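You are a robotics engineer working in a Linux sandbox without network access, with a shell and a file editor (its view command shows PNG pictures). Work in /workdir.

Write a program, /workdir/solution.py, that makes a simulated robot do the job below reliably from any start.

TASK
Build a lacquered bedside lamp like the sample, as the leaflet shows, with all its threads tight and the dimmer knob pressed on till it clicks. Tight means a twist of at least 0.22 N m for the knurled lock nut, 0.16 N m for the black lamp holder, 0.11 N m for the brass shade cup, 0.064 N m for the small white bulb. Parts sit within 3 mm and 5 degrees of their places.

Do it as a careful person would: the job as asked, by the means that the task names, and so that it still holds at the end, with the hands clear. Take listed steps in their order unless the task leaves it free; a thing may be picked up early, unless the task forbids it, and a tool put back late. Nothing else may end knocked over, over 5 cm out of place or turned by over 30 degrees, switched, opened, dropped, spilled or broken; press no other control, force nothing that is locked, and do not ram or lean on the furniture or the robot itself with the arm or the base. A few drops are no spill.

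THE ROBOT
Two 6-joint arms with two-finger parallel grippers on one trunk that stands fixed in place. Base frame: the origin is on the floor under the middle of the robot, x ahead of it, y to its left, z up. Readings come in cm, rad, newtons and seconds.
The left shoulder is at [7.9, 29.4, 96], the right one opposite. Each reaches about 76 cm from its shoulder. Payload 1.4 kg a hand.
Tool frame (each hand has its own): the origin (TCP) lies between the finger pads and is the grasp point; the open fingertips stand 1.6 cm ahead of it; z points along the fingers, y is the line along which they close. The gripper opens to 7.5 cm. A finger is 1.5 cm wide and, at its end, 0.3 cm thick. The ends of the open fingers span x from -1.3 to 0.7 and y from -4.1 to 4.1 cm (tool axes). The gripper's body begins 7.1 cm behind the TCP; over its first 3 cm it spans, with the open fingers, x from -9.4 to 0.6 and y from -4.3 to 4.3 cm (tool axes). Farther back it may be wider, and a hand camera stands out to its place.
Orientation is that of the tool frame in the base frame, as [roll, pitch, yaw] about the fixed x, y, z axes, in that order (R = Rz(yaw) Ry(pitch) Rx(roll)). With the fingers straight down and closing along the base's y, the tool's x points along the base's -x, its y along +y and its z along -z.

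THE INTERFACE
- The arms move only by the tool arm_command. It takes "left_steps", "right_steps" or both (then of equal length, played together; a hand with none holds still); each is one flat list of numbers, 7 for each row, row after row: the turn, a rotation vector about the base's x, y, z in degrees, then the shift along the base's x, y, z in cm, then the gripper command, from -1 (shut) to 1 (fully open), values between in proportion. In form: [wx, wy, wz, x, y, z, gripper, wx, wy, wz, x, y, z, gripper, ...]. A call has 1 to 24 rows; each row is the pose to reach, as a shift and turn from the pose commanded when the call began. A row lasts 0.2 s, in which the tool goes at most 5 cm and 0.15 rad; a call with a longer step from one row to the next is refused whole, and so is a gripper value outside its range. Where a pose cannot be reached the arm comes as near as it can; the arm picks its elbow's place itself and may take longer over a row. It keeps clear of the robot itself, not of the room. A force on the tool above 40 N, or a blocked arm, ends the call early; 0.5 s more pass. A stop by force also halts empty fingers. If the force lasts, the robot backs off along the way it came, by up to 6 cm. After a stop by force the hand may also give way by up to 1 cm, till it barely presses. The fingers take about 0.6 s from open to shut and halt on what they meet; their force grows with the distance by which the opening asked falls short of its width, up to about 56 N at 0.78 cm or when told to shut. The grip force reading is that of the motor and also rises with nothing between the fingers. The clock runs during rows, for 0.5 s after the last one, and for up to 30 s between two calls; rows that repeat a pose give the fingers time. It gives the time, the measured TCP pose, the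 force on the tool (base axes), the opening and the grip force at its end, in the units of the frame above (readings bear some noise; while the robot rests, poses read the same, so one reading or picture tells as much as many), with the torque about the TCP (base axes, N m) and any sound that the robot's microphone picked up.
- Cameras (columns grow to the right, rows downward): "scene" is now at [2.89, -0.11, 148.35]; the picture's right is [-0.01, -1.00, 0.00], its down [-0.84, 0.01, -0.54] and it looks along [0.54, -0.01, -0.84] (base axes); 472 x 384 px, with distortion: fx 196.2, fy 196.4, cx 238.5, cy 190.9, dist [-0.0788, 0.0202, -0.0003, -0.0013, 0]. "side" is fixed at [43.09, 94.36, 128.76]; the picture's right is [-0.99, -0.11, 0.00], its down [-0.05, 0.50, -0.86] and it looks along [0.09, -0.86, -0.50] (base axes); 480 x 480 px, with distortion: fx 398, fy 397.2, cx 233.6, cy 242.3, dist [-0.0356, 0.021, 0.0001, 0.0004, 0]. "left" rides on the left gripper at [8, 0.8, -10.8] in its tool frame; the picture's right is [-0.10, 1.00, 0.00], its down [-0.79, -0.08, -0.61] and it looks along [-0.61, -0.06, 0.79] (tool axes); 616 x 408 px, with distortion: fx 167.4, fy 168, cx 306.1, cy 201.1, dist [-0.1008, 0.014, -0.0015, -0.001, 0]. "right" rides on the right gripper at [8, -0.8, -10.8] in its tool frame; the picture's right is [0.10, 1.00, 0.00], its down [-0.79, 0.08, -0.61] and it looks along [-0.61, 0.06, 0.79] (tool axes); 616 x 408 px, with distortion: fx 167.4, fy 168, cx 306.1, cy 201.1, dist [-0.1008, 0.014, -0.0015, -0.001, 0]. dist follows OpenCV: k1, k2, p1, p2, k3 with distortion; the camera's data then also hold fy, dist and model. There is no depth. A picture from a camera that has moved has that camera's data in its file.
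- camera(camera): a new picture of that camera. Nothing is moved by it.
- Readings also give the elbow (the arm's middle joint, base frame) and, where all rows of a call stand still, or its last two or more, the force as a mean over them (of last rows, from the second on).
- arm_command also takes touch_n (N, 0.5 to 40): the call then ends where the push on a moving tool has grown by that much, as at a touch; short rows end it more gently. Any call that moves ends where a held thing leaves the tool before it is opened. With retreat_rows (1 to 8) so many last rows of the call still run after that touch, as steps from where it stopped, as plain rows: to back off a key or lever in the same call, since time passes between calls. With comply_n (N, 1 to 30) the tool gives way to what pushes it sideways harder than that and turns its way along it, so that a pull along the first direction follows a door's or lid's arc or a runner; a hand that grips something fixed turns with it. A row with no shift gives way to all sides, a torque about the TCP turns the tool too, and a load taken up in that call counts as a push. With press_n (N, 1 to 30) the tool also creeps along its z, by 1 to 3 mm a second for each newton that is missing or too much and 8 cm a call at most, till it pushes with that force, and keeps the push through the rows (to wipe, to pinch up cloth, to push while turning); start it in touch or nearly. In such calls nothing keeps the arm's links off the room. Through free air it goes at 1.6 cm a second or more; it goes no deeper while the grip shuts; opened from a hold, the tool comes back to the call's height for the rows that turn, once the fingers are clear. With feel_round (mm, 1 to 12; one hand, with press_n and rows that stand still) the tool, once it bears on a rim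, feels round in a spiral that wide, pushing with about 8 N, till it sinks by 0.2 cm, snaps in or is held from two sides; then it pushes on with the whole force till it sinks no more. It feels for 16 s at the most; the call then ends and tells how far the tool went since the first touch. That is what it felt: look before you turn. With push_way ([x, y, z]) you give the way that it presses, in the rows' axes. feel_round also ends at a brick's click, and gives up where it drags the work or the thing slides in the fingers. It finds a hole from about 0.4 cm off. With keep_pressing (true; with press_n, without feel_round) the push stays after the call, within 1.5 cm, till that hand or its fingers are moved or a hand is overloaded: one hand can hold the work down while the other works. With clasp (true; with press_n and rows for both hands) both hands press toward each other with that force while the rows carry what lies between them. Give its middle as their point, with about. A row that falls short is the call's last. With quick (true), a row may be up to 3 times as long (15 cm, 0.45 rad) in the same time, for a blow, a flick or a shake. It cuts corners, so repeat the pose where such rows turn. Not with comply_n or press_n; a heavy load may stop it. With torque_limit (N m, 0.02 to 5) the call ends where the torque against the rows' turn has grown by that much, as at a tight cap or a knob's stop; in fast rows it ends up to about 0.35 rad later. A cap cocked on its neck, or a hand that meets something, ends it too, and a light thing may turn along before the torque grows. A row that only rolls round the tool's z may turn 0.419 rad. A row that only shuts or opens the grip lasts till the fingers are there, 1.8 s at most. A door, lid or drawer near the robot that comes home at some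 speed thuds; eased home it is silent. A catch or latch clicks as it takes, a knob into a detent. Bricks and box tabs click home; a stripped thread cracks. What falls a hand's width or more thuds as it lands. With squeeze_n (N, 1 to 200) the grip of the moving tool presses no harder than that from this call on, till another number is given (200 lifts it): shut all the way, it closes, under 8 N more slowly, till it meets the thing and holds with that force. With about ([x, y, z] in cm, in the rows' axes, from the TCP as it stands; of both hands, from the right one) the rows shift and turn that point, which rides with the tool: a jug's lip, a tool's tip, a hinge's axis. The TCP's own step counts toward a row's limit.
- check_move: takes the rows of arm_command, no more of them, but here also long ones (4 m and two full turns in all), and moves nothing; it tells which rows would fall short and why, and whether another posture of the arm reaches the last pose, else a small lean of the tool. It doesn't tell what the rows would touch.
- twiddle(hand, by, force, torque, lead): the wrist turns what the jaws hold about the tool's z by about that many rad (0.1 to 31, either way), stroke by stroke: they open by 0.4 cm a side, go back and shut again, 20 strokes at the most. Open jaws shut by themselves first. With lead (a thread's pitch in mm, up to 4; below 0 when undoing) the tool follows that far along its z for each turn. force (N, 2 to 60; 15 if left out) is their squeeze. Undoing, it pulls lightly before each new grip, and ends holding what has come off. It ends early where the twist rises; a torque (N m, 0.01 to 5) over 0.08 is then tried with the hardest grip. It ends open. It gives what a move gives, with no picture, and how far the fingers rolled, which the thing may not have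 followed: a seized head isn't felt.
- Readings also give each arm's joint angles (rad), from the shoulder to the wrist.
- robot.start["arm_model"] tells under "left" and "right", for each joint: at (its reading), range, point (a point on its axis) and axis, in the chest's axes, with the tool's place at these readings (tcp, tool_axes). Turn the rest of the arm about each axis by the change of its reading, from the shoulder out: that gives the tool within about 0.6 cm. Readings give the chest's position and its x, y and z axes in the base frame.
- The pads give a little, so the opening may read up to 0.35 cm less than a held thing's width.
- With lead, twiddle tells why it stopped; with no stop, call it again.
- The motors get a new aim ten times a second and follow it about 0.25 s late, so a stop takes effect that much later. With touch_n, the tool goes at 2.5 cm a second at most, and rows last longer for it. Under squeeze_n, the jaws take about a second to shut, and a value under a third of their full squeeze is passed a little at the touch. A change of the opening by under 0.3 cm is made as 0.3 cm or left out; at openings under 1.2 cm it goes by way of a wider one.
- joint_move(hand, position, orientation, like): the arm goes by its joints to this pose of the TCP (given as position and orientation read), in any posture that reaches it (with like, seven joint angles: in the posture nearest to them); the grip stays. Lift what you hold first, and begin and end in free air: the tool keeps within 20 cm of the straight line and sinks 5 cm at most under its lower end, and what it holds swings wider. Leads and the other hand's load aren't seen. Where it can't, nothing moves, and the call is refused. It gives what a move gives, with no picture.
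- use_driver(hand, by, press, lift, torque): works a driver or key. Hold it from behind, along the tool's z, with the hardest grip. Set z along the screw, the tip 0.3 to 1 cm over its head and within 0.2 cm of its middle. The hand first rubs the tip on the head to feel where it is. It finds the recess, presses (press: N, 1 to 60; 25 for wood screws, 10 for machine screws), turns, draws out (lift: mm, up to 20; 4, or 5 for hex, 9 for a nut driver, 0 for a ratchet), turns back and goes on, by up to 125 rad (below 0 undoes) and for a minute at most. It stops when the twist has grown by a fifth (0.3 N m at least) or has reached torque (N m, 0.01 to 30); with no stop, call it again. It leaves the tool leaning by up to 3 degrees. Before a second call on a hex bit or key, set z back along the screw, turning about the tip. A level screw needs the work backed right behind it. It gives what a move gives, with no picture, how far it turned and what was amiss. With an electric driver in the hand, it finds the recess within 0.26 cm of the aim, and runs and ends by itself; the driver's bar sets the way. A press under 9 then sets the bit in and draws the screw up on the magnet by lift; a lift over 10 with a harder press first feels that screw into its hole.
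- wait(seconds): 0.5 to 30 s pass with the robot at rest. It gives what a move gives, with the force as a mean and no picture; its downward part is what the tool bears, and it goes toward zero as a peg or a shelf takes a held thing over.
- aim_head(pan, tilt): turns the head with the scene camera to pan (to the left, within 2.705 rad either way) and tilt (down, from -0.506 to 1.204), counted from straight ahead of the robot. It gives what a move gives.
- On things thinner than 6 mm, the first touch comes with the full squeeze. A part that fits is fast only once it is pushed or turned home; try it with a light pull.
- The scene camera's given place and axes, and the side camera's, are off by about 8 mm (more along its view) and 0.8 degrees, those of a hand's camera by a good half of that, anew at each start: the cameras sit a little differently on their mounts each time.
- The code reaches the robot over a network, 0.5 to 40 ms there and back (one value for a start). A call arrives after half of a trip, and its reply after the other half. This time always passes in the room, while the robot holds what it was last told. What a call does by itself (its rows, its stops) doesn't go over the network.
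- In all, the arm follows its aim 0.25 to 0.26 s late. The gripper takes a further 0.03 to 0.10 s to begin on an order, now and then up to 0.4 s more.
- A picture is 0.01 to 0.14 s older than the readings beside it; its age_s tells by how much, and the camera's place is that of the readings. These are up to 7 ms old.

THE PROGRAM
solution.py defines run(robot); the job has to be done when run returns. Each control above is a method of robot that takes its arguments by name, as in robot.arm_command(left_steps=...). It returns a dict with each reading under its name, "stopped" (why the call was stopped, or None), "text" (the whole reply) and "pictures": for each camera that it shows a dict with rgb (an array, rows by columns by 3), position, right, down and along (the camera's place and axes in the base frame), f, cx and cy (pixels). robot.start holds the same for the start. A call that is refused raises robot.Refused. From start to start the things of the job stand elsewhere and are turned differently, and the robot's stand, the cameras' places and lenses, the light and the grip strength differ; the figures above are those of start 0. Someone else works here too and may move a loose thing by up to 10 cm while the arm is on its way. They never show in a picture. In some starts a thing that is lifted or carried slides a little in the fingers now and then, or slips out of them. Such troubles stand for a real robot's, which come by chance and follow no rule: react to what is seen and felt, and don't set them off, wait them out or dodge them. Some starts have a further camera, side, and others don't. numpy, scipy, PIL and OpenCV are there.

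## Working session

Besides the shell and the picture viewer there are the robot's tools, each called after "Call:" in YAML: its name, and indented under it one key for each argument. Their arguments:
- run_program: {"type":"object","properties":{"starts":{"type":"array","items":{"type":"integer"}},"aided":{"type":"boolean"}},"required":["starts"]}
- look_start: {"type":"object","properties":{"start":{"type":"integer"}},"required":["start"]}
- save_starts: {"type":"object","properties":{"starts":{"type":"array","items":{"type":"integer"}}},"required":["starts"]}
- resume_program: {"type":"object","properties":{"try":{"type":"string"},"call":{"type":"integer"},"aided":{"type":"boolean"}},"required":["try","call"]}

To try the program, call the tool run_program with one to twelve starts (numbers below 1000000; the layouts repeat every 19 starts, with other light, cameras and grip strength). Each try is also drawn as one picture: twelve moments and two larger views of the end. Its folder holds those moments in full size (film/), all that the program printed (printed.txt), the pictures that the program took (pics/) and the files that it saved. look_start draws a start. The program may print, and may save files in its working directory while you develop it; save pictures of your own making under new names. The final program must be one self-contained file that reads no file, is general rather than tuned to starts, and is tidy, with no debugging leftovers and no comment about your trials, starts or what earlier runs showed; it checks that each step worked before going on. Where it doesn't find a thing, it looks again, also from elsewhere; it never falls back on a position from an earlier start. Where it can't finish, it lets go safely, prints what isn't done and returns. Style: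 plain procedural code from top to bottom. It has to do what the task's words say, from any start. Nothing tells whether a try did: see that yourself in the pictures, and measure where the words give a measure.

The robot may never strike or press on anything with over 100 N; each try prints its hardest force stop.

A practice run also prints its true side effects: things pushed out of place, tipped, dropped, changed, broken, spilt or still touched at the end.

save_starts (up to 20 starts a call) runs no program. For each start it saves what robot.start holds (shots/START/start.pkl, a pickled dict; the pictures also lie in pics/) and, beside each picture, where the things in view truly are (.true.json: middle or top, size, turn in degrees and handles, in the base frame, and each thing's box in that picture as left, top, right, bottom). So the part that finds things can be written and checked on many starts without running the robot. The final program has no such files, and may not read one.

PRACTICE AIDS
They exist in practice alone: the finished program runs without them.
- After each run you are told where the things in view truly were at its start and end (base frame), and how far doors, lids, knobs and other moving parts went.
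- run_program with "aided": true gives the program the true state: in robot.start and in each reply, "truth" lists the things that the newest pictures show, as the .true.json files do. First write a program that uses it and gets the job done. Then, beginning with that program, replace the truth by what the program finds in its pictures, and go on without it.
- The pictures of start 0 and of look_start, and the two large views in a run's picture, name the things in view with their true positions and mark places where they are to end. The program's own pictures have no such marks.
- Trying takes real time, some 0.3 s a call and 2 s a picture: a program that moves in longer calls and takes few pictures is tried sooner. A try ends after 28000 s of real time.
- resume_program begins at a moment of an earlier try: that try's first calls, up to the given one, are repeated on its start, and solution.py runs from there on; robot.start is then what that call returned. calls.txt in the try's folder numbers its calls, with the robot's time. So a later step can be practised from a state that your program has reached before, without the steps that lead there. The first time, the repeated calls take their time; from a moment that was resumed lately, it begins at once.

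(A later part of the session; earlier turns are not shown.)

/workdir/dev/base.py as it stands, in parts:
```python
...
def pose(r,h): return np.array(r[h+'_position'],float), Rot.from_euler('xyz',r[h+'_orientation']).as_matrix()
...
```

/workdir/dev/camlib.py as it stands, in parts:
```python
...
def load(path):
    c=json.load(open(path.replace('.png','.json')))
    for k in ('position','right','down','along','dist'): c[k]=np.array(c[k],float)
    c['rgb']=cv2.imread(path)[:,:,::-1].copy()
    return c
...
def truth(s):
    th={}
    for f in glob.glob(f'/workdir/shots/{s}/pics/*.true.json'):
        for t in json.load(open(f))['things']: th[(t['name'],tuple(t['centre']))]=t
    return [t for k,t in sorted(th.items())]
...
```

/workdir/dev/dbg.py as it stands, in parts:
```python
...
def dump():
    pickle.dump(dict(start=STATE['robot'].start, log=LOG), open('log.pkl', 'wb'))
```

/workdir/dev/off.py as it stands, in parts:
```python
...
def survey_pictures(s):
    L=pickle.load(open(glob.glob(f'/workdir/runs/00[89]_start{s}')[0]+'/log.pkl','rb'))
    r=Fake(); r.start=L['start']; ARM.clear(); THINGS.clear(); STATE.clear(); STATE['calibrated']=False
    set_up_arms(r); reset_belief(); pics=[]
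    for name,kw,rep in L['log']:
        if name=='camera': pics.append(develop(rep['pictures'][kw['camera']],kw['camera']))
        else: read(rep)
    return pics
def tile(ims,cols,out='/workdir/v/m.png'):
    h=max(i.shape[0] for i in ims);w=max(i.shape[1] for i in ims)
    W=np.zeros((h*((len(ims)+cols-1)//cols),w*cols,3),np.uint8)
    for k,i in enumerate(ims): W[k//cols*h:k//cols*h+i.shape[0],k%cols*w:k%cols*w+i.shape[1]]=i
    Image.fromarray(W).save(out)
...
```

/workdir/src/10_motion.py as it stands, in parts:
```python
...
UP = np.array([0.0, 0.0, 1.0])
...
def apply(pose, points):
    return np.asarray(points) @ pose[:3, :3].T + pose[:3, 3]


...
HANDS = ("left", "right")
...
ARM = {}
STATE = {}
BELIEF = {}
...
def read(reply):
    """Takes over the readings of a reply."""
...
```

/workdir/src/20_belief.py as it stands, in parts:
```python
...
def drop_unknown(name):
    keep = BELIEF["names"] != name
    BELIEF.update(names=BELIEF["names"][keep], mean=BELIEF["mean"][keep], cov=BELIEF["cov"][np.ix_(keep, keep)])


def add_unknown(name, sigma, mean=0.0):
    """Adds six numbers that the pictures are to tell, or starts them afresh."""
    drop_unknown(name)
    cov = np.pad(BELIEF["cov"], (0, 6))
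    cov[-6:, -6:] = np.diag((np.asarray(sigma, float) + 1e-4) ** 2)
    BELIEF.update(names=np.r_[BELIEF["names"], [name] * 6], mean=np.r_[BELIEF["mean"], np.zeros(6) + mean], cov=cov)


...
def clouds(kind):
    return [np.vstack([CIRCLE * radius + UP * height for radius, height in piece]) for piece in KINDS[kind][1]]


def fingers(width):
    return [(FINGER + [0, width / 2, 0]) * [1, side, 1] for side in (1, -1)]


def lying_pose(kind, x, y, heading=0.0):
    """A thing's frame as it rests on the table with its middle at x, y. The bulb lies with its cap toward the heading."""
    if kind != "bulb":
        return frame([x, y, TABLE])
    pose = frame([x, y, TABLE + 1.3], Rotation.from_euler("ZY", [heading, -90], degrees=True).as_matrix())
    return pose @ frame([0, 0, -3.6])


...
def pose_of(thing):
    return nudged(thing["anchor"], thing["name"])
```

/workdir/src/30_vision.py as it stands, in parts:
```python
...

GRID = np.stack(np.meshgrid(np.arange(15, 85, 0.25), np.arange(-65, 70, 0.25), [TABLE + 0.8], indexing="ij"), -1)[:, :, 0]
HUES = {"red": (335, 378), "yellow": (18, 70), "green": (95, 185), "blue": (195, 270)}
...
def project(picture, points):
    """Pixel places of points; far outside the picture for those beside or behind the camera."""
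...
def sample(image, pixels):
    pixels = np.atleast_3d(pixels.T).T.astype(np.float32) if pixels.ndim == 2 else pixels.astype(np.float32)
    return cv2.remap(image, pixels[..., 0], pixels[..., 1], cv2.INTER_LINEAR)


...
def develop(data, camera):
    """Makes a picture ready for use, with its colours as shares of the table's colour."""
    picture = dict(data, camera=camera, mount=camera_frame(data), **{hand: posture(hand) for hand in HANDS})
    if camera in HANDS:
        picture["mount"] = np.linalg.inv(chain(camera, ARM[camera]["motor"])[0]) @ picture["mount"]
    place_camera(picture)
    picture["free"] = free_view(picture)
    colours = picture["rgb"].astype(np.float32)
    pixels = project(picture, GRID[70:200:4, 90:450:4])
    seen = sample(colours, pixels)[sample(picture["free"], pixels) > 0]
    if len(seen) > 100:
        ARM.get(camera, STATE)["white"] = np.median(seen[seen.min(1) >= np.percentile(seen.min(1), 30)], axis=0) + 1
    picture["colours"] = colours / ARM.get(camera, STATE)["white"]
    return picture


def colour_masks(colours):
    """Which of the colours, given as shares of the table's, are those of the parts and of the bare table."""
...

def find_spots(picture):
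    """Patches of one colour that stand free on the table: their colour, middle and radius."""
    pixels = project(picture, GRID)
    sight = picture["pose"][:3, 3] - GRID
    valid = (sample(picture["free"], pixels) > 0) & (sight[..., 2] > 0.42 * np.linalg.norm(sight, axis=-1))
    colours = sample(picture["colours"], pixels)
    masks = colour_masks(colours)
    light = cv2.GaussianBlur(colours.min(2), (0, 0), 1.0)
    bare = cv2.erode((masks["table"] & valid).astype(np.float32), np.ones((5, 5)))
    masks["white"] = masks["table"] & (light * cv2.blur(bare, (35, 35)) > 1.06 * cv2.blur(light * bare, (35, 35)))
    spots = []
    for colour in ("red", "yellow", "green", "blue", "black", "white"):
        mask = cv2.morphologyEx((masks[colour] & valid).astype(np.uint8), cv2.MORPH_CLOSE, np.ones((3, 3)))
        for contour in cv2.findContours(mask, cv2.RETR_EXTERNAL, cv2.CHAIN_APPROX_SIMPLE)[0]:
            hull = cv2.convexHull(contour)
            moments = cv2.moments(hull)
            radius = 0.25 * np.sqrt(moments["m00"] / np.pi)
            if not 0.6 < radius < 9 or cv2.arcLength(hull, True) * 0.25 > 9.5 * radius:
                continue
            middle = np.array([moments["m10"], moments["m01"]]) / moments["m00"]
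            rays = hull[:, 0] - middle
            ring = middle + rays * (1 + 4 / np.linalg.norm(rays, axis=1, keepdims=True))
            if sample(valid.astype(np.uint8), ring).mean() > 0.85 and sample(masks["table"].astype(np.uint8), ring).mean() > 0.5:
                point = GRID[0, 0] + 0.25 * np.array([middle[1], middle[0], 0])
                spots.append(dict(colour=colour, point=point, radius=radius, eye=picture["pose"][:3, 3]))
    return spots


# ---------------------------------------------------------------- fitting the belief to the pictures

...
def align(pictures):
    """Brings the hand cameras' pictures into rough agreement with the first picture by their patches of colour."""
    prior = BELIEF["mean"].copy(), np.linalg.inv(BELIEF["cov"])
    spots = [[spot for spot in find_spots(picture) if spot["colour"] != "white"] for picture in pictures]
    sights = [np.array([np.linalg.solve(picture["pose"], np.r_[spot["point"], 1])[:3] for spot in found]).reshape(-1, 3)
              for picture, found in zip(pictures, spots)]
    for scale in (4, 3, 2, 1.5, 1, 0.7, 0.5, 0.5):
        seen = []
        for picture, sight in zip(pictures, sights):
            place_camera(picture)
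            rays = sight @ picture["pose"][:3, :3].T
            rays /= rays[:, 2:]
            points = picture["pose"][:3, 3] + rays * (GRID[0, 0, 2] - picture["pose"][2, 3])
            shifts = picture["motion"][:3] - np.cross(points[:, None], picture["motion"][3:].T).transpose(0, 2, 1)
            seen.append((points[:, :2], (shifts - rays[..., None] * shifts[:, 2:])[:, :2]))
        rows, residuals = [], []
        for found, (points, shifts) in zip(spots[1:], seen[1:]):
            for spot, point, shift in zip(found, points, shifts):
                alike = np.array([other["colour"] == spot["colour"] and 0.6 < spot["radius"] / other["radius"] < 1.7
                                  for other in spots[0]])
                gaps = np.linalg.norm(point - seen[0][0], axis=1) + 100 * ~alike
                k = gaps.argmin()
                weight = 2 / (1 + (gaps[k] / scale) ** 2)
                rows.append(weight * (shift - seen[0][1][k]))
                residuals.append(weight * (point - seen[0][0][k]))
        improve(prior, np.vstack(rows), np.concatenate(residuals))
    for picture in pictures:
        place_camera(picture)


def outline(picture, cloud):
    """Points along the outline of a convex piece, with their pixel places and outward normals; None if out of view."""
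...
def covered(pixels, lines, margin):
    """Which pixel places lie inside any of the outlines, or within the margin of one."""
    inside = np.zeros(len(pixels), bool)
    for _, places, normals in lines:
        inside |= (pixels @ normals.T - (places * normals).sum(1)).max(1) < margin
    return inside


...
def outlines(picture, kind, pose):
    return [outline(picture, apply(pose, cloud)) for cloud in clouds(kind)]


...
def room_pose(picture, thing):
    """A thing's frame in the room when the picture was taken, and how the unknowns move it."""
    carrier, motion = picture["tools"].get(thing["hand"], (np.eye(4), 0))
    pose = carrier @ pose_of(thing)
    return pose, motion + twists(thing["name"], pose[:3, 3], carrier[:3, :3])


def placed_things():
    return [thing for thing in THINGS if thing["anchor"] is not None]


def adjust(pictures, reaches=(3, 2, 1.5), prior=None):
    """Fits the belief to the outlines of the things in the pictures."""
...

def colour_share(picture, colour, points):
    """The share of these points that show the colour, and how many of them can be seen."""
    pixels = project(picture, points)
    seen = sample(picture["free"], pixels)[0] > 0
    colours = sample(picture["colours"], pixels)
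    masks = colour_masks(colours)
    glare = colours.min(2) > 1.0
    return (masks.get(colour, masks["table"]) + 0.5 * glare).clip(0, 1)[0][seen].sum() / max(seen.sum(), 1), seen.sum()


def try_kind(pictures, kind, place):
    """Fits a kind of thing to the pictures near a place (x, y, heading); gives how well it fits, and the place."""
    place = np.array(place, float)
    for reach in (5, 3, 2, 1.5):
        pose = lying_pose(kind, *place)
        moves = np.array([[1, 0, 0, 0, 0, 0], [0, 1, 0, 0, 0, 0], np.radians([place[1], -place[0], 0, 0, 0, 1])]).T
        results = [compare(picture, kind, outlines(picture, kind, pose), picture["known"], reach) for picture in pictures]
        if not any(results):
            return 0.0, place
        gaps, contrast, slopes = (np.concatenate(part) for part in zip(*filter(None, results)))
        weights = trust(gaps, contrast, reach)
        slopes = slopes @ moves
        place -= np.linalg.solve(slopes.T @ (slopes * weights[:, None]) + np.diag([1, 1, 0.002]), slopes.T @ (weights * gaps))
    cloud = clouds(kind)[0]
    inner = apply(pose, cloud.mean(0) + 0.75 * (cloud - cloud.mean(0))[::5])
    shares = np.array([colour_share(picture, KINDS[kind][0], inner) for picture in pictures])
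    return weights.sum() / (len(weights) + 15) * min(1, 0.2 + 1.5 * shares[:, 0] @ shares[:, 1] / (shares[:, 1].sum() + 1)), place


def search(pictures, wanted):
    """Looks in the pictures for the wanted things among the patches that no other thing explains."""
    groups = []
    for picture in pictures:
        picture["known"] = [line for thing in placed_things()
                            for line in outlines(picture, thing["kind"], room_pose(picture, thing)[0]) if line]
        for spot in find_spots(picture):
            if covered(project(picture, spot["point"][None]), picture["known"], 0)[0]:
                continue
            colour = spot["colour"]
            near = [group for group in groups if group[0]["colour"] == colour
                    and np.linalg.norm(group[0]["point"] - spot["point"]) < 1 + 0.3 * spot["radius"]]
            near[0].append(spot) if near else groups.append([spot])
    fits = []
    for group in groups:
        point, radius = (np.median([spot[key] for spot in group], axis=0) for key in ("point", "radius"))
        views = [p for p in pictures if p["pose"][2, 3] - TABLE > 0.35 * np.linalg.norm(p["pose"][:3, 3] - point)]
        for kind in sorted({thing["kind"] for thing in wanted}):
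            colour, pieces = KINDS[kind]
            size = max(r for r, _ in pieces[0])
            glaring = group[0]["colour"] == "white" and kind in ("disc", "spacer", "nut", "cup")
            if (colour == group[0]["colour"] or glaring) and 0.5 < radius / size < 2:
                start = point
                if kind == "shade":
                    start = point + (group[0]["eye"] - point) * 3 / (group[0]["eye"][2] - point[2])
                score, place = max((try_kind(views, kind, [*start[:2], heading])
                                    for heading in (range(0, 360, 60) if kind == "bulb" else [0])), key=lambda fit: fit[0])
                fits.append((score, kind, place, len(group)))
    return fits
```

```bash
cd /workdir; python3 - <<'E'
s=open('src/30_vision.py').read()
i=s.index('def search(pictures, wanted):')
s=s[:i]+'''def radius_of(kind):
    return max(radius for piece in KINDS[kind][1] for radius, _ in piece)


def unexplained_spots(pictures):
    """Patches of colour that several pictures show at one place and that no known thing explains."""
    groups = []
    for picture in pictures:
        picture["known"] = [line for thing in placed_things()
                            for line in outlines(picture, thing["kind"], room_pose(picture, thing)[0]) if line]
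        for spot in find_spots(picture):
            if not covered(project(picture, spot["point"][None]), picture["known"], 0)[0]:
                near = [group for group in groups if group[0]["colour"] == spot["colour"]
                        and np.linalg.norm(group[0]["point"] - spot["point"]) < 1 + 0.3 * spot["radius"]]
                if near:
                    near[0].append(spot)
                else:
                    groups.append([spot])
    return [dict(group[0], point=np.median([spot["point"] for spot in group], axis=0),
                 radius=np.median([spot["radius"] for spot in group]))
            for group in groups if len(group) > 1 or len(pictures) < 4 or group[0]["radius"] > 2.5]


def search(pictures, wanted):
    """Looks for the wanted things in the pictures, and places those that it finds."""
    fits = []
    for spot in unexplained_spots(pictures):
        point = spot["point"]
        views = [p for p in pictures if p["pose"][2, 3] - TABLE > 0.35 * np.linalg.norm(p["pose"][:3, 3] - point)]
        for kind in sorted({thing["kind"] for thing in wanted}):
            glaring = spot["colour"] == "white" and kind in ("disc", "spacer", "nut", "cup")
            if (KINDS[kind][0] == spot["colour"] or glaring) and 0.5 < spot["radius"] / radius_of(kind) < 2:
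                start = point + (kind == "shade") * (spot["eye"] - point) * 3 / (spot["eye"][2] - point[2])
                score, place = max((try_kind(views, kind, [*start[:2], heading])
                                    for heading in (range(0, 360, 45) if kind == "bulb" else [0])), key=lambda fit: fit[0])
                fits.append((score, kind, place))
    sites = []
    for score, kind, place in sorted(fits, key=lambda fit: -fit[0]):
        near = [site for site in sites if np.linalg.norm(site["place"][:2] - place[:2]) < site["radius"] + 0.7 * radius_of(kind)]
        if not near:
            sites.append({"place": place, "radius": radius_of(kind), kind: (score, place)})
        elif np.linalg.norm(near[0]["place"][:2] - place[:2]) < 1.5:
            near[0].setdefault(kind, (score, place))
    STATE["sites"] = sites  #D
    scores = np.array([[site.get(thing["kind"], [0])[0] for site in sites] for thing in wanted]).reshape(len(wanted), -1)
    for row, column in zip(*linear_sum_assignment(scores, maximize=True)):
        if scores[row, column] > 0.2:
            kind = wanted[row]["kind"]
            put(wanted[row], lying_pose(kind, *sites[column][kind][1]), [0.5, 0.5, 0, 0, 0, 0.2 * (kind == "bulb")])


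def survey_pictures_fit(pictures):
    THINGS[:] = [dict(name=f"{kind} {k}", kind=kind, anchor=None, hand=None) for k, kind in enumerate(ALL_KINDS)]
    start = dict(BELIEF)
    align(pictures)
    for _ in range(2):
        for thing in THINGS:
            thing["anchor"] = None
            drop_unknown(thing["name"])
        search(pictures, THINGS)
        size = len(start["mean"])
        mean, cov = BELIEF["mean"].copy(), BELIEF["cov"].copy()
        mean[:size], cov[:size, :size] = start["mean"], start["cov"]
        adjust(pictures, (4, 3, 2, 1.5), (mean, np.linalg.inv(cov)))
'''
s=s.replace('''    cloud = clouds(kind)[0]
    inner = apply(pose, cloud.mean(0) + 0.75 * (cloud - cloud.mean(0))[::5])
    shares = np.array([colour_share(picture, KINDS[kind][0], inner) for picture in pictures])
    return weights.sum() / (len(weights) + 15) * min(1, 0.2 + 1.5 * shares[:, 0] @ shares[:, 1] / (shares[:, 1].sum() + 1)), place
''','''        if weights.mean() < 0.12:
            return 0.0, place
    cloud = clouds(kind)[0]
    inner = apply(pose, cloud.mean(0) + 0.75 * (cloud - cloud.mean(0))[::5])
    score = weights.sum() / (len(weights) + 15) * min(1, 0.2 + 1.5 * colour_share(pictures, KINDS[kind][0], inner))
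    if kind in ("base", "sample"):
        shaded = colour_share(pictures, "yellow", apply(pose, np.linspace(21 * UP, 27 * UP, 10))) > 0.35
        score *= shaded == (kind == "sample")
    return score, place
''')
i=s.index('def colour_share');j=s.index('def try_kind')
s=s[:i]+'''def colour_share(pictures, colour, points):
    """The share of these points that show the colour, wherever the pictures show them. Glare counts half."""
    shares = []
    for picture in pictures:
        pixels = project(picture, points)
        colours = sample(picture["colours"], pixels)
        masks = colour_masks(colours)
        share = np.maximum(masks.get(colour, masks["table"]), 0.5 * (colours.min(2) > 1))
        shares += list(share[sample(picture["free"], pixels) > 0])
    return np.mean(shares) if shares else 0.0


'''+s[j:]
s=s.replace('''    if camera in HANDS:
        picture["mount"] =''','''    if camera in HANDS:
        STATE["shots"] = STATE.get("shots", 0) + 1
        picture["wobble"] = f"{camera} wobble {STATE['shots']}"
        add_unknown(picture["wobble"], [0.001, 0.0007, 0.0007, 0.0012, 0.0015, 0.0012])
        picture[camera]["terms"][picture["wobble"]] = np.ones(6)
        picture["mount"] =''')
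open('src/30_vision.py','w').write(s)
E
cat >> dev/off.py <<'E'
def kind_of(n):
    for k in KINDS:
        if k in n and not (k=='shade' and 'amber' not in n): return k
def check(s):
    P=[];Q=[];bad=[]
    for T in truth(s):
        k=kind_of(T['name']);c=np.array(T['centre'][:2])
        cand=[apply(pose_of(t),[0,0,2.8*(k=='bulb')])[:2] for t in placed_things() if t['kind']==k]
        d=[np.linalg.norm(p-c) for p in cand]
        if not d or min(d)>3: bad.append(k);continue
        P.append(cand[np.argmin(d)]);Q.append(c)
    P=np.array(P);Q=np.array(Q);A=np.c_[np.tile(np.eye(2),(len(P),1)),((P-P.mean(0))[:,::-1]*[-1,1]).ravel(),(P-P.mean(0)).ravel()]
    x=np.linalg.lstsq(A,(Q-P).ravel(),rcond=None)[0];e=(Q-P).ravel()-A@x
    return bad+[t['kind'] for t in THINGS if t['anchor'] is None],x,np.abs(e).max().round(2),e.std().round(3)
def draw(p,scale=1):
    im=cv2.resize((p['colours']*190).clip(0,255).astype(np.uint8),None,fx=scale,fy=scale,interpolation=cv2.INTER_CUBIC)
    ls=[l for t in placed_things() for l in outlines(p,t['kind'],room_pose(p,t)[0])]
    if p['camera'] in HANDS: ls+=[outline(p,apply(p['tools'][p['camera']][0],f)) for f in fingers(p[p['camera']]['width'])]
    for l in ls:
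        if l:
            for u in l[1]: cv2.circle(im,tuple(((u+.5)*scale-.5).round().astype(int).tolist()),int(scale>2),(0,255,255),-1)
    return im[::-1,::-1] if p['camera'] in HANDS else im
E
cat > dev/t_survey.py <<'E'
exec(open('/workdir/dev/off.py').read())
for s in map(int,sys.argv[1:]):
    t=time.time();pics=survey_pictures(s);survey_pictures_fit(pics)
    print('start',s,round(time.time()-t),*check(s))
    m=[]
    for site in STATE['sites']:
        sc=sorted([(round(float(v[0]),2),k) for k,v in site.items() if k in KINDS],reverse=True)
        used=any(np.linalg.norm(pose_of(t)[:2,3]-site['place'][:2])<(5 if t['kind']=='bulb' else 1) for t in placed_things())
        if (used and (sc[0][0]<.45 or len(sc)>1 and sc[1][0]>.7*sc[0][0])) or (not used and sc[0][0]>.2): m.append(('' if used else 'X')+str(sc[:2]))
    print('    ',*m)
    for p in pics: p.pop('known',None)
    pickle.dump((pics,THINGS,BELIEF,ARM),open(f'/tmp/sv{s}.pkl','wb'))
E
export OMP_NUM_THREADS=1 OPENBLAS_NUM_THREADS=1; (python3 dev/t_survey.py 0 1 2 3 4 5 6 > /tmp/o1 2>&1 & python3 dev/t_survey.py 7 8 9 10 11 12 > /tmp/o2 2>&1; wait); cat /tmp/o1 /tmp/o2
```

```text
start 0 16 ['bulb'] [0.026 0.53  0.01  0.   ] 0.11 0.038
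     [(0.38, 'bulb'), (0.28, 'spacer')] X[(0.26, 'bulb'), (0.14, 'spacer')] X[(0.25, 'bulb'), (0.22, 'spacer')] X[(0.23, 'cup'), (0.06, 'cone')] X[(0.23, 'bulb'), (0.02, 'nut')] X[(0.22, 'bulb'), (0.05, 'spacer')]
start 1 16 ['bulb'] [ 0.557  0.122 -0.007 -0.001] 0.08 0.038
     [(0.63, 'spacer'), (0.52, 'knob')] [(0.27, 'bulb'), (0.22, 'spacer')] X[(0.26, 'bulb'), (0.23, 'nut')] X[(0.22, 'bulb'), (0.0, 'spacer')]
start 2 17 [] [-0.126  0.124  0.003  0.004] 0.1 0.043
     [(0.71, 'spacer'), (0.53, 'knob')] [(0.3, 'bulb'), (0.13, 'nut')] X[(0.26, 'bulb'), (0.19, 'spacer')] X[(0.24, 'bulb'), (0.05, 'spacer')] X[(0.23, 'bulb'), (0.05, 'nut')] X[(0.23, 'disc'), (0.17, 'cup')]
start 3 20 ['bulb'] [ 1.027  0.132  0.001 -0.004] 0.07 0.035
     [(0.36, 'bulb'), (0.31, 'spacer')] [(0.36, 'shade')] [(0.29, 'neck'), (0.13, 'green bead')] X[(0.26, 'bulb'), (0.2, 'spacer')] X[(0.26, 'bulb'), (0.13, 'cup')]
start 4 15 ['neck', 'bulb', 'neck'] [ 0.665 -0.429 -0.002  0.001] 0.06 0.027
     X[(0.33, 'spacer'), (0.29, 'bulb')] [(0.29, 'bulb'), (0.26, 'spacer')] X[(0.28, 'bulb'), (0.16, 'nut')] X[(0.27, 'bulb'), (0.21, 'nut')] X[(0.24, 'bulb'), (0.07, 'disc')] X[(0.21, 'bulb'), (0.0, 'spacer')] X[(0.21, 'holder')]
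start 5 20 ['bulb'] [ 1.776 -0.024 -0.003 -0.   ] 0.09 0.039
     [(0.59, 'nut'), (0.53, 'spacer')] [(0.36, 'bulb'), (0.3, 'spacer')] X[(0.27, 'bulb'), (0.23, 'spacer')] X[(0.24, 'bulb'), (0.13, 'spacer')] X[(0.24, 'bulb'), (0.0, 'spacer')] X[(0.22, 'bulb'), (0.05, 'spacer')] X[(0.22, 'bulb'), (0.04, 'nut')] X[(0.21, 'bulb'), (0.06, 'disc')] X[(0.21, 'bulb'), (0.11, 'spacer')]
start 6 20 ['bulb'] [1.094 0.195 0.012 0.001] 0.08 0.044
     [(0.29, 'bulb'), (0.21, 'spacer')] X[(0.27, 'bulb'), (0.2, 'nut')] X[(0.25, 'bulb'), (0.12, 'spacer')] X[(0.23, 'bulb'), (0.05, 'cup')] X[(0.21, 'bulb'), (0.05, 'spacer')]
start 7 16 ['bulb'] [ 0.977  0.313  0.005 -0.002] 0.08 0.041
     [(0.69, 'nut'), (0.55, 'spacer')] [(0.68, 'spacer'), (0.52, 'knob')] [(0.27, 'bulb'), (0.21, 'spacer')]
start 8 19 [] [ 1.269 -0.337  0.001  0.002] 0.1 0.035
     [(0.36, 'bulb'), (0.15, 'nut')] X[(0.28, 'bulb'), (0.2, 'spacer')] X[(0.28, 'spacer'), (0.27, 'bulb')] X[(0.24, 'bulb'), (0.04, 'nut')] X[(0.21, 'bulb'), (0.04, 'nut')]
start 9 17 ['bulb'] [ 1.105 -0.327 -0.    -0.   ] 0.08 0.04
     [(0.69, 'spacer'), (0.55, 'knob')] [(0.33, 'bulb'), (0.25, 'spacer')] X[(0.29, 'bulb'), (0.12, 'spacer')] X[(0.28, 'bulb'), (0.21, 'spacer')] X[(0.22, 'bulb'), (0.04, 'spacer')]
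start 10 16 [] [ 1.375 -0.426 -0.007 -0.003] 0.07 0.036
     [(0.66, 'vase'), (0.47, 'crown')] [(0.27, 'bulb'), (0.14, 'nut')] X[(0.26, 'bulb'), (0.21, 'spacer')] X[(0.22, 'bulb'), (0.0, 'spacer')] [(0.0, 'nut'), (0.0, 'disc')]
start 11 24 [] [ 0.919 -0.101 -0.011 -0.001] 0.19 0.06
     [(0.62, 'vase'), (0.44, 'crown')] [(0.31, 'bulb'), (0.15, 'nut')] X[(0.3, 'bulb'), (0.25, 'spacer')] X[(0.3, 'bulb'), (0.25, 'spacer')] X[(0.25, 'bulb'), (0.03, 'spacer')] X[(0.21, 'bulb'), (0.05, 'disc')] [(0.17, 'bulb'), (0.09, 'spacer')]
start 12 15 ['bulb'] [0.623 0.545 0.009 0.002] 0.08 0.041
     [(0.77, 'spacer'), (0.54, 'knob')] [(0.35, 'bulb'), (0.28, 'spacer')] X[(0.3, 'bulb'), (0.16, 'nut')] X[(0.27, 'bulb'), (0.2, 'spacer')] X[(0.22, 'cup'), (0.17, 'disc')]
```

```bash
cd /workdir; cat > /tmp/a.py <<'E'
exec(open('/workdir/dev/off.py').read())
ims=[]
for s in (1,3,4,9,11,0):
    pics,T,B,A=pickle.load(open(f'/tmp/sv{s}.pkl','rb'));L=[];G=GRID+[0,0,.4]
    for p in pics:
        px=project(p,G);sight=p['pose'][:3,3]-G
        valid=(sample(p['free'],px)>0)&(sight[...,2]>0.42*np.linalg.norm(sight,axis=-1))
        c=sample(p['colours'],px);m=colour_masks(c)
        bare=cv2.erode((m['table']&valid).astype(np.float32),np.ones((5,5)))
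        around=(cv2.blur(c*bare[...,None],(41,41))+1e-3)/(cv2.blur(bare,(41,41))[...,None]+1e-3)
        L.append(np.where(valid[...,None],c/around,np.nan))
    F=np.nan_to_num(np.nanmedian(L,axis=0))
    ims.append(cv2.resize((F**2*150).clip(0,255).astype(np.uint8)[::-1,::-1],None,fx=1.6,fy=1.6))
tile(ims,2)
E
python3 /tmp/a.py 2>/dev/null
```

```text
(no output)
```

View /workdir/v/m.png

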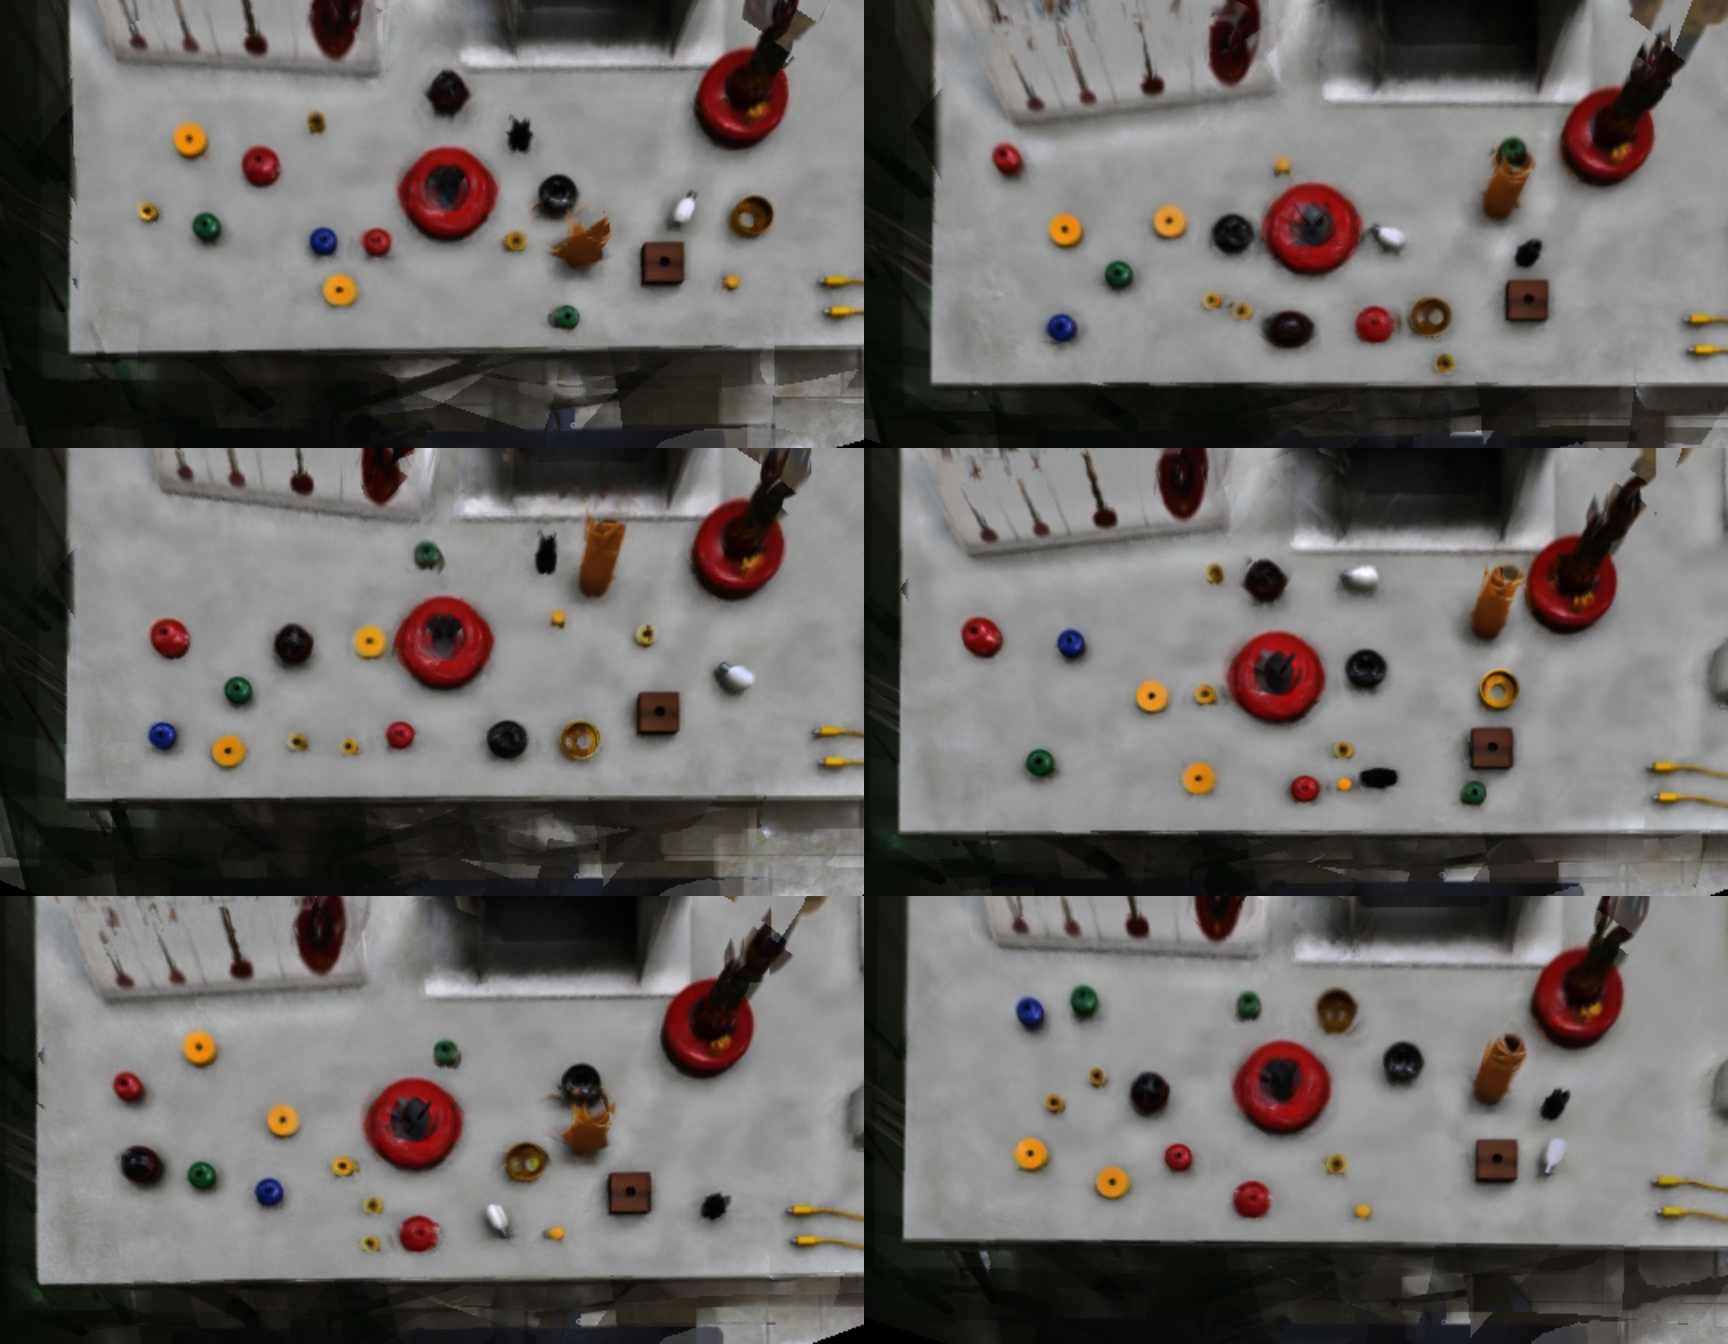

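```bash
cd /workdir; python3 - <<'E'
s=open('src/30_vision.py').read()
i=s.index('def find_spots');j=s.index('# ---------------------------------------------------------------- fitting')
s=s[:i]+'''def top_view(pictures, height):
    """The table as seen from above at that height over it: the pictures' median, past the robot and the known things."""
    grid, layers = GRID + height * UP, []
    for picture in pictures:
        free = picture["free"].copy()
        for _, pixels, _ in known_outlines(picture):
            cv2.fillConvexPoly(free, pixels.round().astype(np.int32), 0)
        pixels, sight = project(picture, grid), picture["pose"][:3, 3] - grid
        valid = (sample(free, pixels) > 0) & (sight[..., 2] > 0.42 * np.linalg.norm(sight, axis=-1))
        colours = sample(picture["colours"], pixels)
        bare = cv2.erode((colour_masks(colours)["table"] & valid).astype(np.float32), np.ones((5, 5)))[..., None]
        colours *= (cv2.blur(bare, (41, 41))[..., None] + 0.001) / (cv2.blur(colours * bare, (41, 41)) + 0.001)
        layers.append(np.where(valid[..., None], colours, np.inf))
    layers = np.sort(layers, axis=0)
    count = np.isfinite(layers).sum(0, keepdims=True)
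    median = sum(np.take_along_axis(layers, np.maximum(count - k, 0) // 2, 0)[0] for k in (0, 1)) / 2
    return np.where(count[0] > 0, median, 1).astype(np.float32), count[0, ..., 0] > 0


def find_spots(pictures, height=0.9):
    """Patches of one colour that stand free on the table: their colour, middle and radius."""
    colours, valid = top_view(pictures, height)
    masks = colour_masks(colours)
    masks["white"] = masks["table"] & (cv2.GaussianBlur(colours.min(2), (0, 0), 1.0) > 1.06)
    masks["any"] = ~masks["table"]
    spots = []
    for colour in ("red", "yellow", "green", "blue", "black", "white", "any"):
        mask = cv2.morphologyEx(masks[colour].astype(np.uint8), cv2.MORPH_CLOSE, np.ones((3, 3)))
        for contour in cv2.findContours(mask, cv2.RETR_LIST, cv2.CHAIN_APPROX_SIMPLE)[0]:
            hull = cv2.convexHull(contour)
            moments = cv2.moments(hull)
            radius = 0.25 * np.sqrt(moments["m00"] / np.pi)
            if not 0.6 < radius < 9 or cv2.arcLength(hull, True) * 0.25 > 9.5 * radius or cv2.contourArea(contour, True) > 0:
                continue
            middle = np.array([moments["m10"], moments["m01"]]) / moments["m00"]
            rays = hull[:, 0] - middle
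            ring = middle + rays * (1 + 4 / np.linalg.norm(rays, axis=1, keepdims=True))
            if sample(masks["table"].astype(np.uint8), ring).mean() > 0.5:
                spots.append(dict(colour=colour, radius=radius, whole=sample(valid.astype(np.uint8), ring).mean() > 0.85,
                                  point=GRID[0, 0] + [0.25 * middle[1], 0.25 * middle[0], height]))
    return spots


'''+s[j:]
s=s.replace("[TABLE + 0.8], indexing","[TABLE], indexing").replace("(GRID[0, 0, 2] - picture","(TABLE + 0.9 - picture")
s=s.replace('''[[spot for spot in find_spots(picture) if spot["colour"] != "white"] for picture in pictures]''','''[[spot for spot in find_spots([picture]) if spot["whole"] and spot["colour"] not in ("white", "any")]
             for picture in pictures]''')
i=s.index('def unexplained_spots');j=s.index('    sites = []')
s=s[:i]+'''def known_outlines(picture):
    return [line for thing in placed_things() for line in outlines(picture, thing["kind"], room_pose(picture, thing)[0]) if line]


def search(pictures, wanted):
    """Looks for the wanted things in the pictures, and places those that it finds."""
    kinds, fits = sorted({thing["kind"] for thing in wanted}), []
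    spots = find_spots(pictures)
    tall_spots = find_spots(pictures, 3.9) if "shade" in kinds else []
    for picture in pictures:
        picture["known"] = known_outlines(picture)
    for kind in kinds:
        for spot in tall_spots if kind == "shade" else spots:
            point = spot["point"]
            views = [p for p in pictures if p["pose"][2, 3] - TABLE > 0.35 * np.linalg.norm(p["pose"][:3, 3] - point)]
            glaring = spot["colour"] == "white" and kind in ("disc", "spacer", "nut", "cup")
            if (spot["colour"] in (KINDS[kind][0], "any") or glaring) and 0.5 < spot["radius"] / radius_of(kind) < 2:
                score, place = max((try_kind(views, kind, [*point[:2], heading])
                                    for heading in (range(0, 360, 45) if kind == "bulb" else [0])), key=lambda fit: fit[0])
                fits.append((score, kind, place))
'''+s[j:]
s=s.replace('''        score *= shaded == (kind == "sample")
''','''        score *= shaded == (kind == "sample")
    if kind == "bulb":
        glass, cap = (np.median([sample(p["colours"], project(p, apply(pose, np.linspace(low * UP, high * UP, 8)))).mean()
                                 for p in pictures if sample(p["free"], project(p, pose[None, :3, 3])).all()] or [0])
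                      for low, high in ((2.8, 4.6), (0.3, 1.1)))
        score *= 2 * np.clip(3 * (1 - cap / (glass + 0.01)), 0, 1) * (glass > 0.8)
''')
s=s.replace('''        search(pictures, THINGS)
''','''        for _ in range(2):
            if any(thing["anchor"] is None for thing in THINGS): search(pictures, [thing for thing in THINGS if thing["anchor"] is None])
''').replace('STATE["sites"] = sites  #D','STATE["sites"] = sites if len(wanted) > 10 else STATE["sites"]  #D')
open('src/30_vision.py','w').write(s)
E
export OMP_NUM_THREADS=1 OPENBLAS_NUM_THREADS=1; (python3 dev/t_survey.py 0 1 2 3 4 5 6 > /tmp/o1 2>&1 & python3 dev/t_survey.py 7 8 9 10 11 12 > /tmp/o2 2>&1; wait); cat /tmp/o1 /tmp/o2
```

```text
start 0 32 [] [-0.015  0.526  0.008  0.001] 0.38 0.089
     X[(0.29, 'bulb'), (0.12, 'red bead')] X[(0.28, 'bulb'), (0.22, 'spacer')]
start 1 36 [] [ 0.554  0.088 -0.004  0.001] 0.73 0.19
     [(0.63, 'spacer'), (0.52, 'knob')] X[(0.32, 'knob'), (0.26, 'spacer')] [(0.31, 'disc'), (0.26, 'cup')] X[(0.27, 'bulb'), (0.22, 'spacer')] X[(0.27, 'bulb'), (0.0, 'spacer')] X[(0.26, 'knob'), (0.21, 'spacer')] X[(0.21, 'cup'), (0.16, 'disc')]
start 2 37 [] [-0.144  0.098  0.003  0.004] 0.14 0.046
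     [(0.71, 'spacer'), (0.54, 'knob')] X[(0.29, 'bulb'), (0.2, 'spacer')] X[(0.26, 'knob'), (0.19, 'spacer')] X[(0.25, 'knob'), (0.22, 'spacer')] X[(0.24, 'red bead'), (0.18, 'cone')] X[(0.23, 'holder'), (0.18, 'vase')]
start 3 38 [] [ 1.088  0.124  0.001 -0.004] 0.15 0.045
     X[(0.29, 'knob'), (0.21, 'spacer')] X[(0.27, 'bulb'), (0.0, 'spacer')] X[(0.26, 'knob'), (0.2, 'spacer')] X[(0.24, 'bulb'), (0.0, 'spacer')] X[(0.24, 'bulb'), (0.19, 'spacer')]
start 4 38 ['bulb'] [ 0.68  -0.404 -0.002  0.001] 0.07 0.029
     [(0.67, 'vase'), (0.49, 'crown')] [(0.62, 'crown'), (0.46, 'vase')] X[(0.52, 'bulb'), (0.2, 'spacer')] X[(0.43, 'bulb'), (0.33, 'spacer')] X[(0.31, 'bulb'), (0.26, 'spacer')] X[(0.27, 'knob'), (0.2, 'nut')] X[(0.22, 'disc'), (0.21, 'cup')] X[(0.21, 'spacer'), (0.21, 'knob')]
start 5 43 [] [ 1.784  0.028 -0.003 -0.   ] 0.09 0.039
     [(0.6, 'nut'), (0.53, 'spacer')] X[(0.35, 'bulb'), (0.05, 'spacer')] X[(0.33, 'bulb'), (0.05, 'vase')] X[(0.31, 'bulb'), (0.0, 'spacer')] X[(0.3, 'bulb'), (0.23, 'spacer')] X[(0.3, 'bulb'), (0.03, 'spacer')] X[(0.25, 'knob')] X[(0.22, 'knob'), (0.15, 'spacer')] X[(0.21, 'cup'), (0.19, 'disc')]
start 6 39 [] [1.165 0.102 0.011 0.004] 0.79 0.204
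     X[(0.24, 'bulb'), (0.2, 'nut')] X[(0.24, 'bulb'), (0.09, 'spacer')] X[(0.22, 'spacer'), (0.21, 'knob')]
start 7 37 [] [ 0.893  0.257  0.004 -0.002] 0.15 0.049
     [(0.68, 'nut'), (0.55, 'spacer')] [(0.67, 'spacer'), (0.52, 'knob')] X[(0.31, 'bulb'), (0.21, 'spacer')]
start 8 36 [] [ 1.209 -0.379 -0.001  0.001] 0.09 0.037
     X[(0.31, 'bulb'), (0.04, 'nut')] X[(0.23, 'knob'), (0.21, 'spacer')] X[(0.21, 'bulb'), (0.09, 'red bead')]
start 9 35 [] [ 0.943 -0.257  0.001 -0.003] 1.07 0.265
     [(0.7, 'spacer'), (0.55, 'knob')] [(0.31, 'bulb'), (0.08, 'holder')] X[(0.24, 'bulb'), (0.22, 'spacer')] X[(0.22, 'cup'), (0.18, 'disc')]
start 10 36 [] [ 1.313 -0.368 -0.005 -0.006] 0.92 0.245
     [(0.66, 'vase'), (0.47, 'crown')] X[(0.29, 'bulb'), (0.11, 'spacer')] X[(0.27, 'knob'), (0.2, 'spacer')] X[(0.24, 'spacer'), (0.24, 'knob')] X[(0.21, 'spacer'), (0.21, 'bulb')] [(0.19, 'cup'), (0.18, 'disc')]
start 11 35 [] [ 0.867 -0.119 -0.011 -0.001] 0.32 0.07
     [(0.62, 'vase'), (0.44, 'crown')] [(0.28, 'shade')] X[(0.26, 'bulb'), (0.25, 'spacer')] X[(0.23, 'spacer'), (0.22, 'knob')] X[(0.23, 'bulb'), (0.02, 'disc')] [(0.06, 'spacer'), (0.06, 'knob')]
start 12 37 [] [0.601 0.516 0.008 0.002] 0.55 0.109
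     [(0.77, 'spacer'), (0.54, 'knob')] [(0.35, 'shade')] X[(0.32, 'knob'), (0.29, 'spacer')] X[(0.26, 'bulb'), (0.2, 'spacer')] X[(0.23, 'disc'), (0.19, 'cup')] X[(0.21, 'vase'), (0.2, 'crown')]
```

```bash
cd /workdir; ls src; cat > /tmp/a.py <<'E'
exec(open('/workdir/dev/off.py').read())
ims=[]
for s,kind in ((1,'bulb'),(6,'bulb'),(9,'bulb'),(10,'bulb'),(12,'shade'),(11,'shade')):
    pics,T,B,A=pickle.load(open(f'/tmp/sv{s}.pkl','rb'));THINGS[:]=T;BELIEF.update(B);ARM.update(A)
    t=[t for t in T if t['kind']==kind][0];P=apply(pose_of(t),[0,0,3])
    L=sorted([(np.linalg.norm(p['pose'][:3,3]-P),k) for k,p in enumerate(pics) if p['match'].get(t['name'],(0,0))[1]>25])[:7]
    print(s,[round(float(pics[k]['match'][t['name']][0]),2) for d,k in L])
    for d,k in L+L[:7-len(L)]:
        p=pics[k];u=project(p,P);sc=5 if kind=='bulb' else 3;im=draw(p,sc)
        if p['camera'] in HANDS: im=im[::-1,::-1]
        im=np.pad(im,((110,110),(110,110),(0,0)));x,y=(u*sc).round().astype(int);ims.append(im[y:y+220,x:x+220])
tile(ims,7)
E
python3 /tmp/a.py
```

```text
10_motion.py
20_belief.py
30_vision.py
1 [0.21, 0.27, 0.2, 0.29, 0.33, 0.26, 0.49]
6 [0.17, 0.22, 0.29, 0.26, 0.21, 0.23, 0.23]
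9 [0.37, 0.27, 0.35, 0.29, 0.2, 0.36, 0.24]
10 [0.17, 0.15, 0.18, 0.22, 0.31, 0.26, 0.33]
12 [0.54, 0.53, 0.68, 0.6, 0.74, 0.87, 0.67]
11 [0.46, 0.49, 0.48, 0.51, 0.54, 0.56, 0.6]
```

View /workdir/v/m.png

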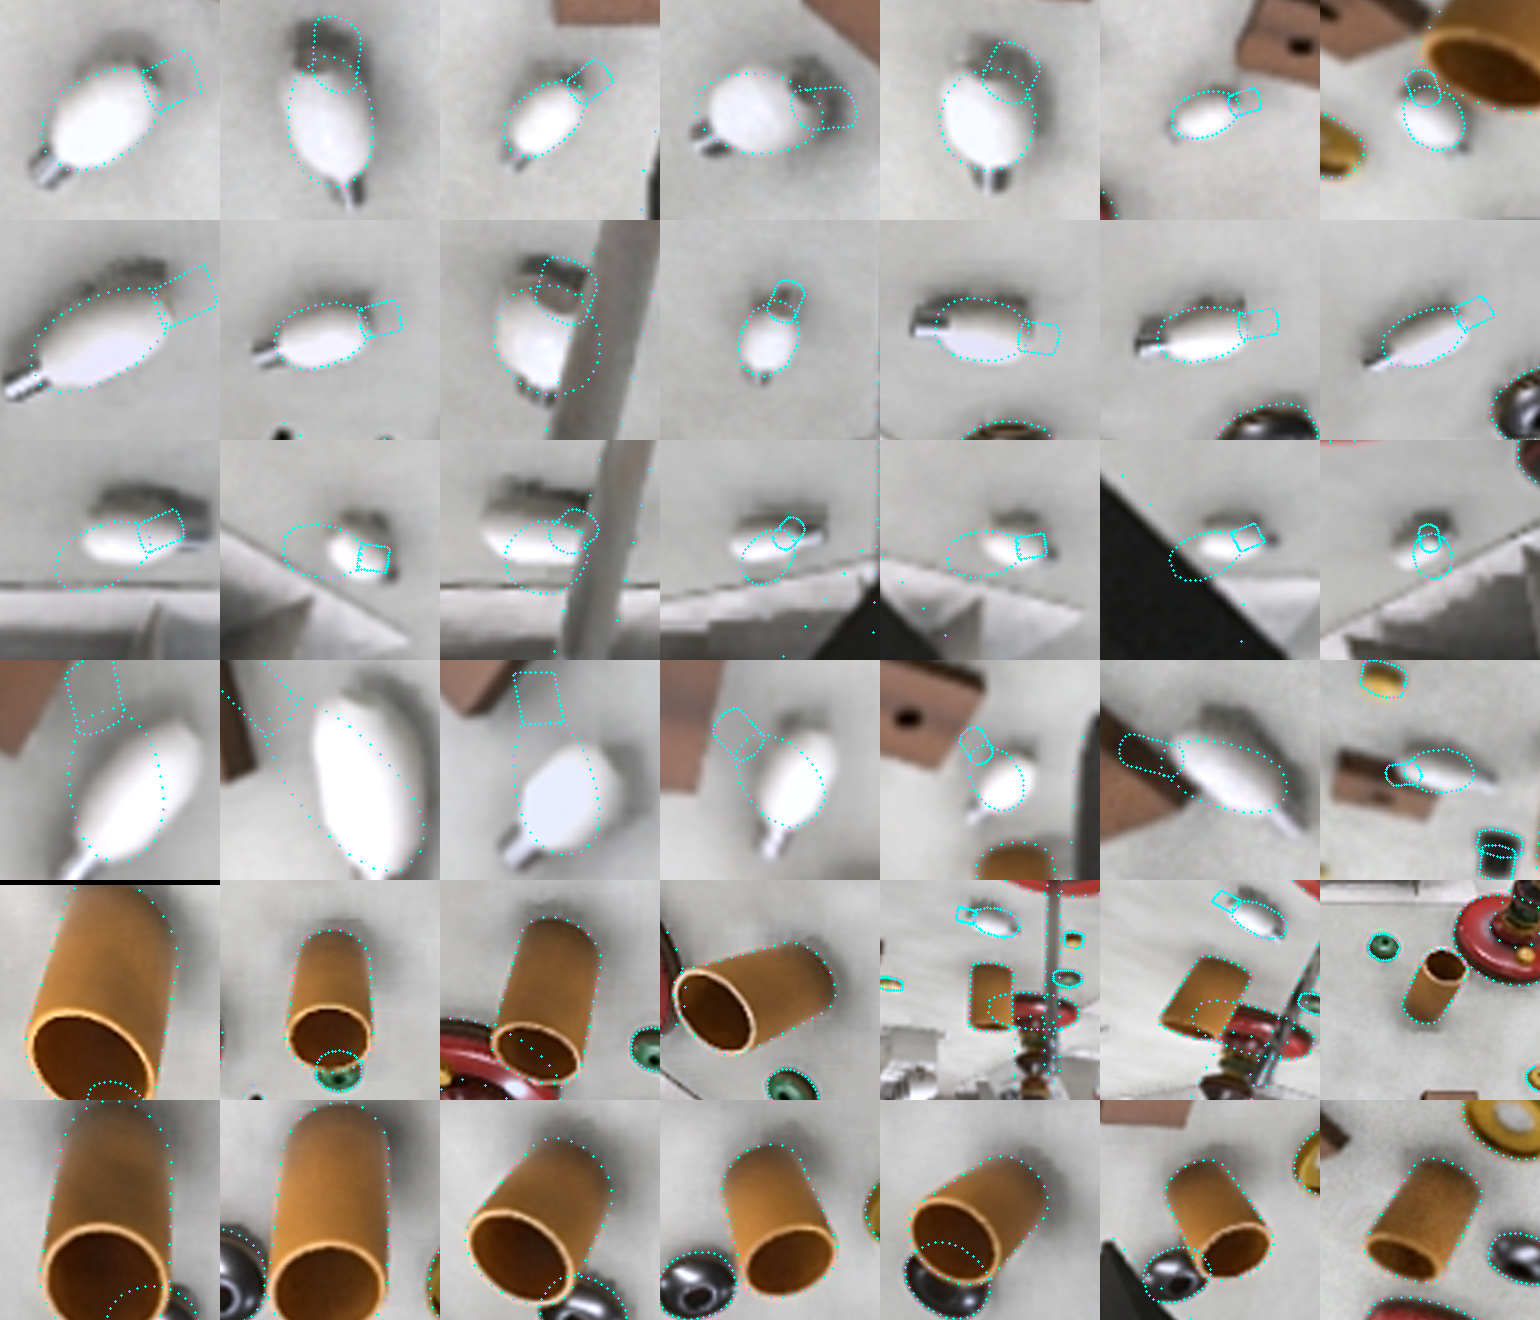

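```bash
cd /workdir; cat > /tmp/a.py <<'E'
exec(open('/workdir/dev/off.py').read())
ims=[];out={}
for s in range(13):
    pics,T,B,A=pickle.load(open(f'/tmp/sv{s}.pkl','rb'));THINGS[:]=T;BELIEF.update(B);ARM.update(A)
    [t for t in T if t['kind']=='bulb'][0]['anchor']=None
    x=check(s)[1];b=[t for t in truth(s) if 'bulb' in t['name']][0];c=np.array(b['centre'][:2])-x[:2]
    F,valid=top_view(pics,1.3);i,j=((c-GRID[0,0,:2])/.25).round().astype(int);C=F[i-22:i+22,j-22:j+22][::-1,::-1]
    out[s]=(F,valid,c)
    blue=(C[...,2]-C[...,:2].mean(2))/C.mean(2)
    a=(C**2*150).clip(0,255).astype(np.uint8);g=np.repeat((128+blue*1200).clip(0,255).astype(np.uint8)[...,None],3,2)
    ims.append(cv2.resize(np.vstack([a,g]),None,fx=5,fy=5,interpolation=cv2.INTER_CUBIC))
tile(ims,7);pickle.dump(out,open('/tmp/bulbmaps.pkl','wb'))
E
python3 /tmp/a.py
```

```text
(no output)
```

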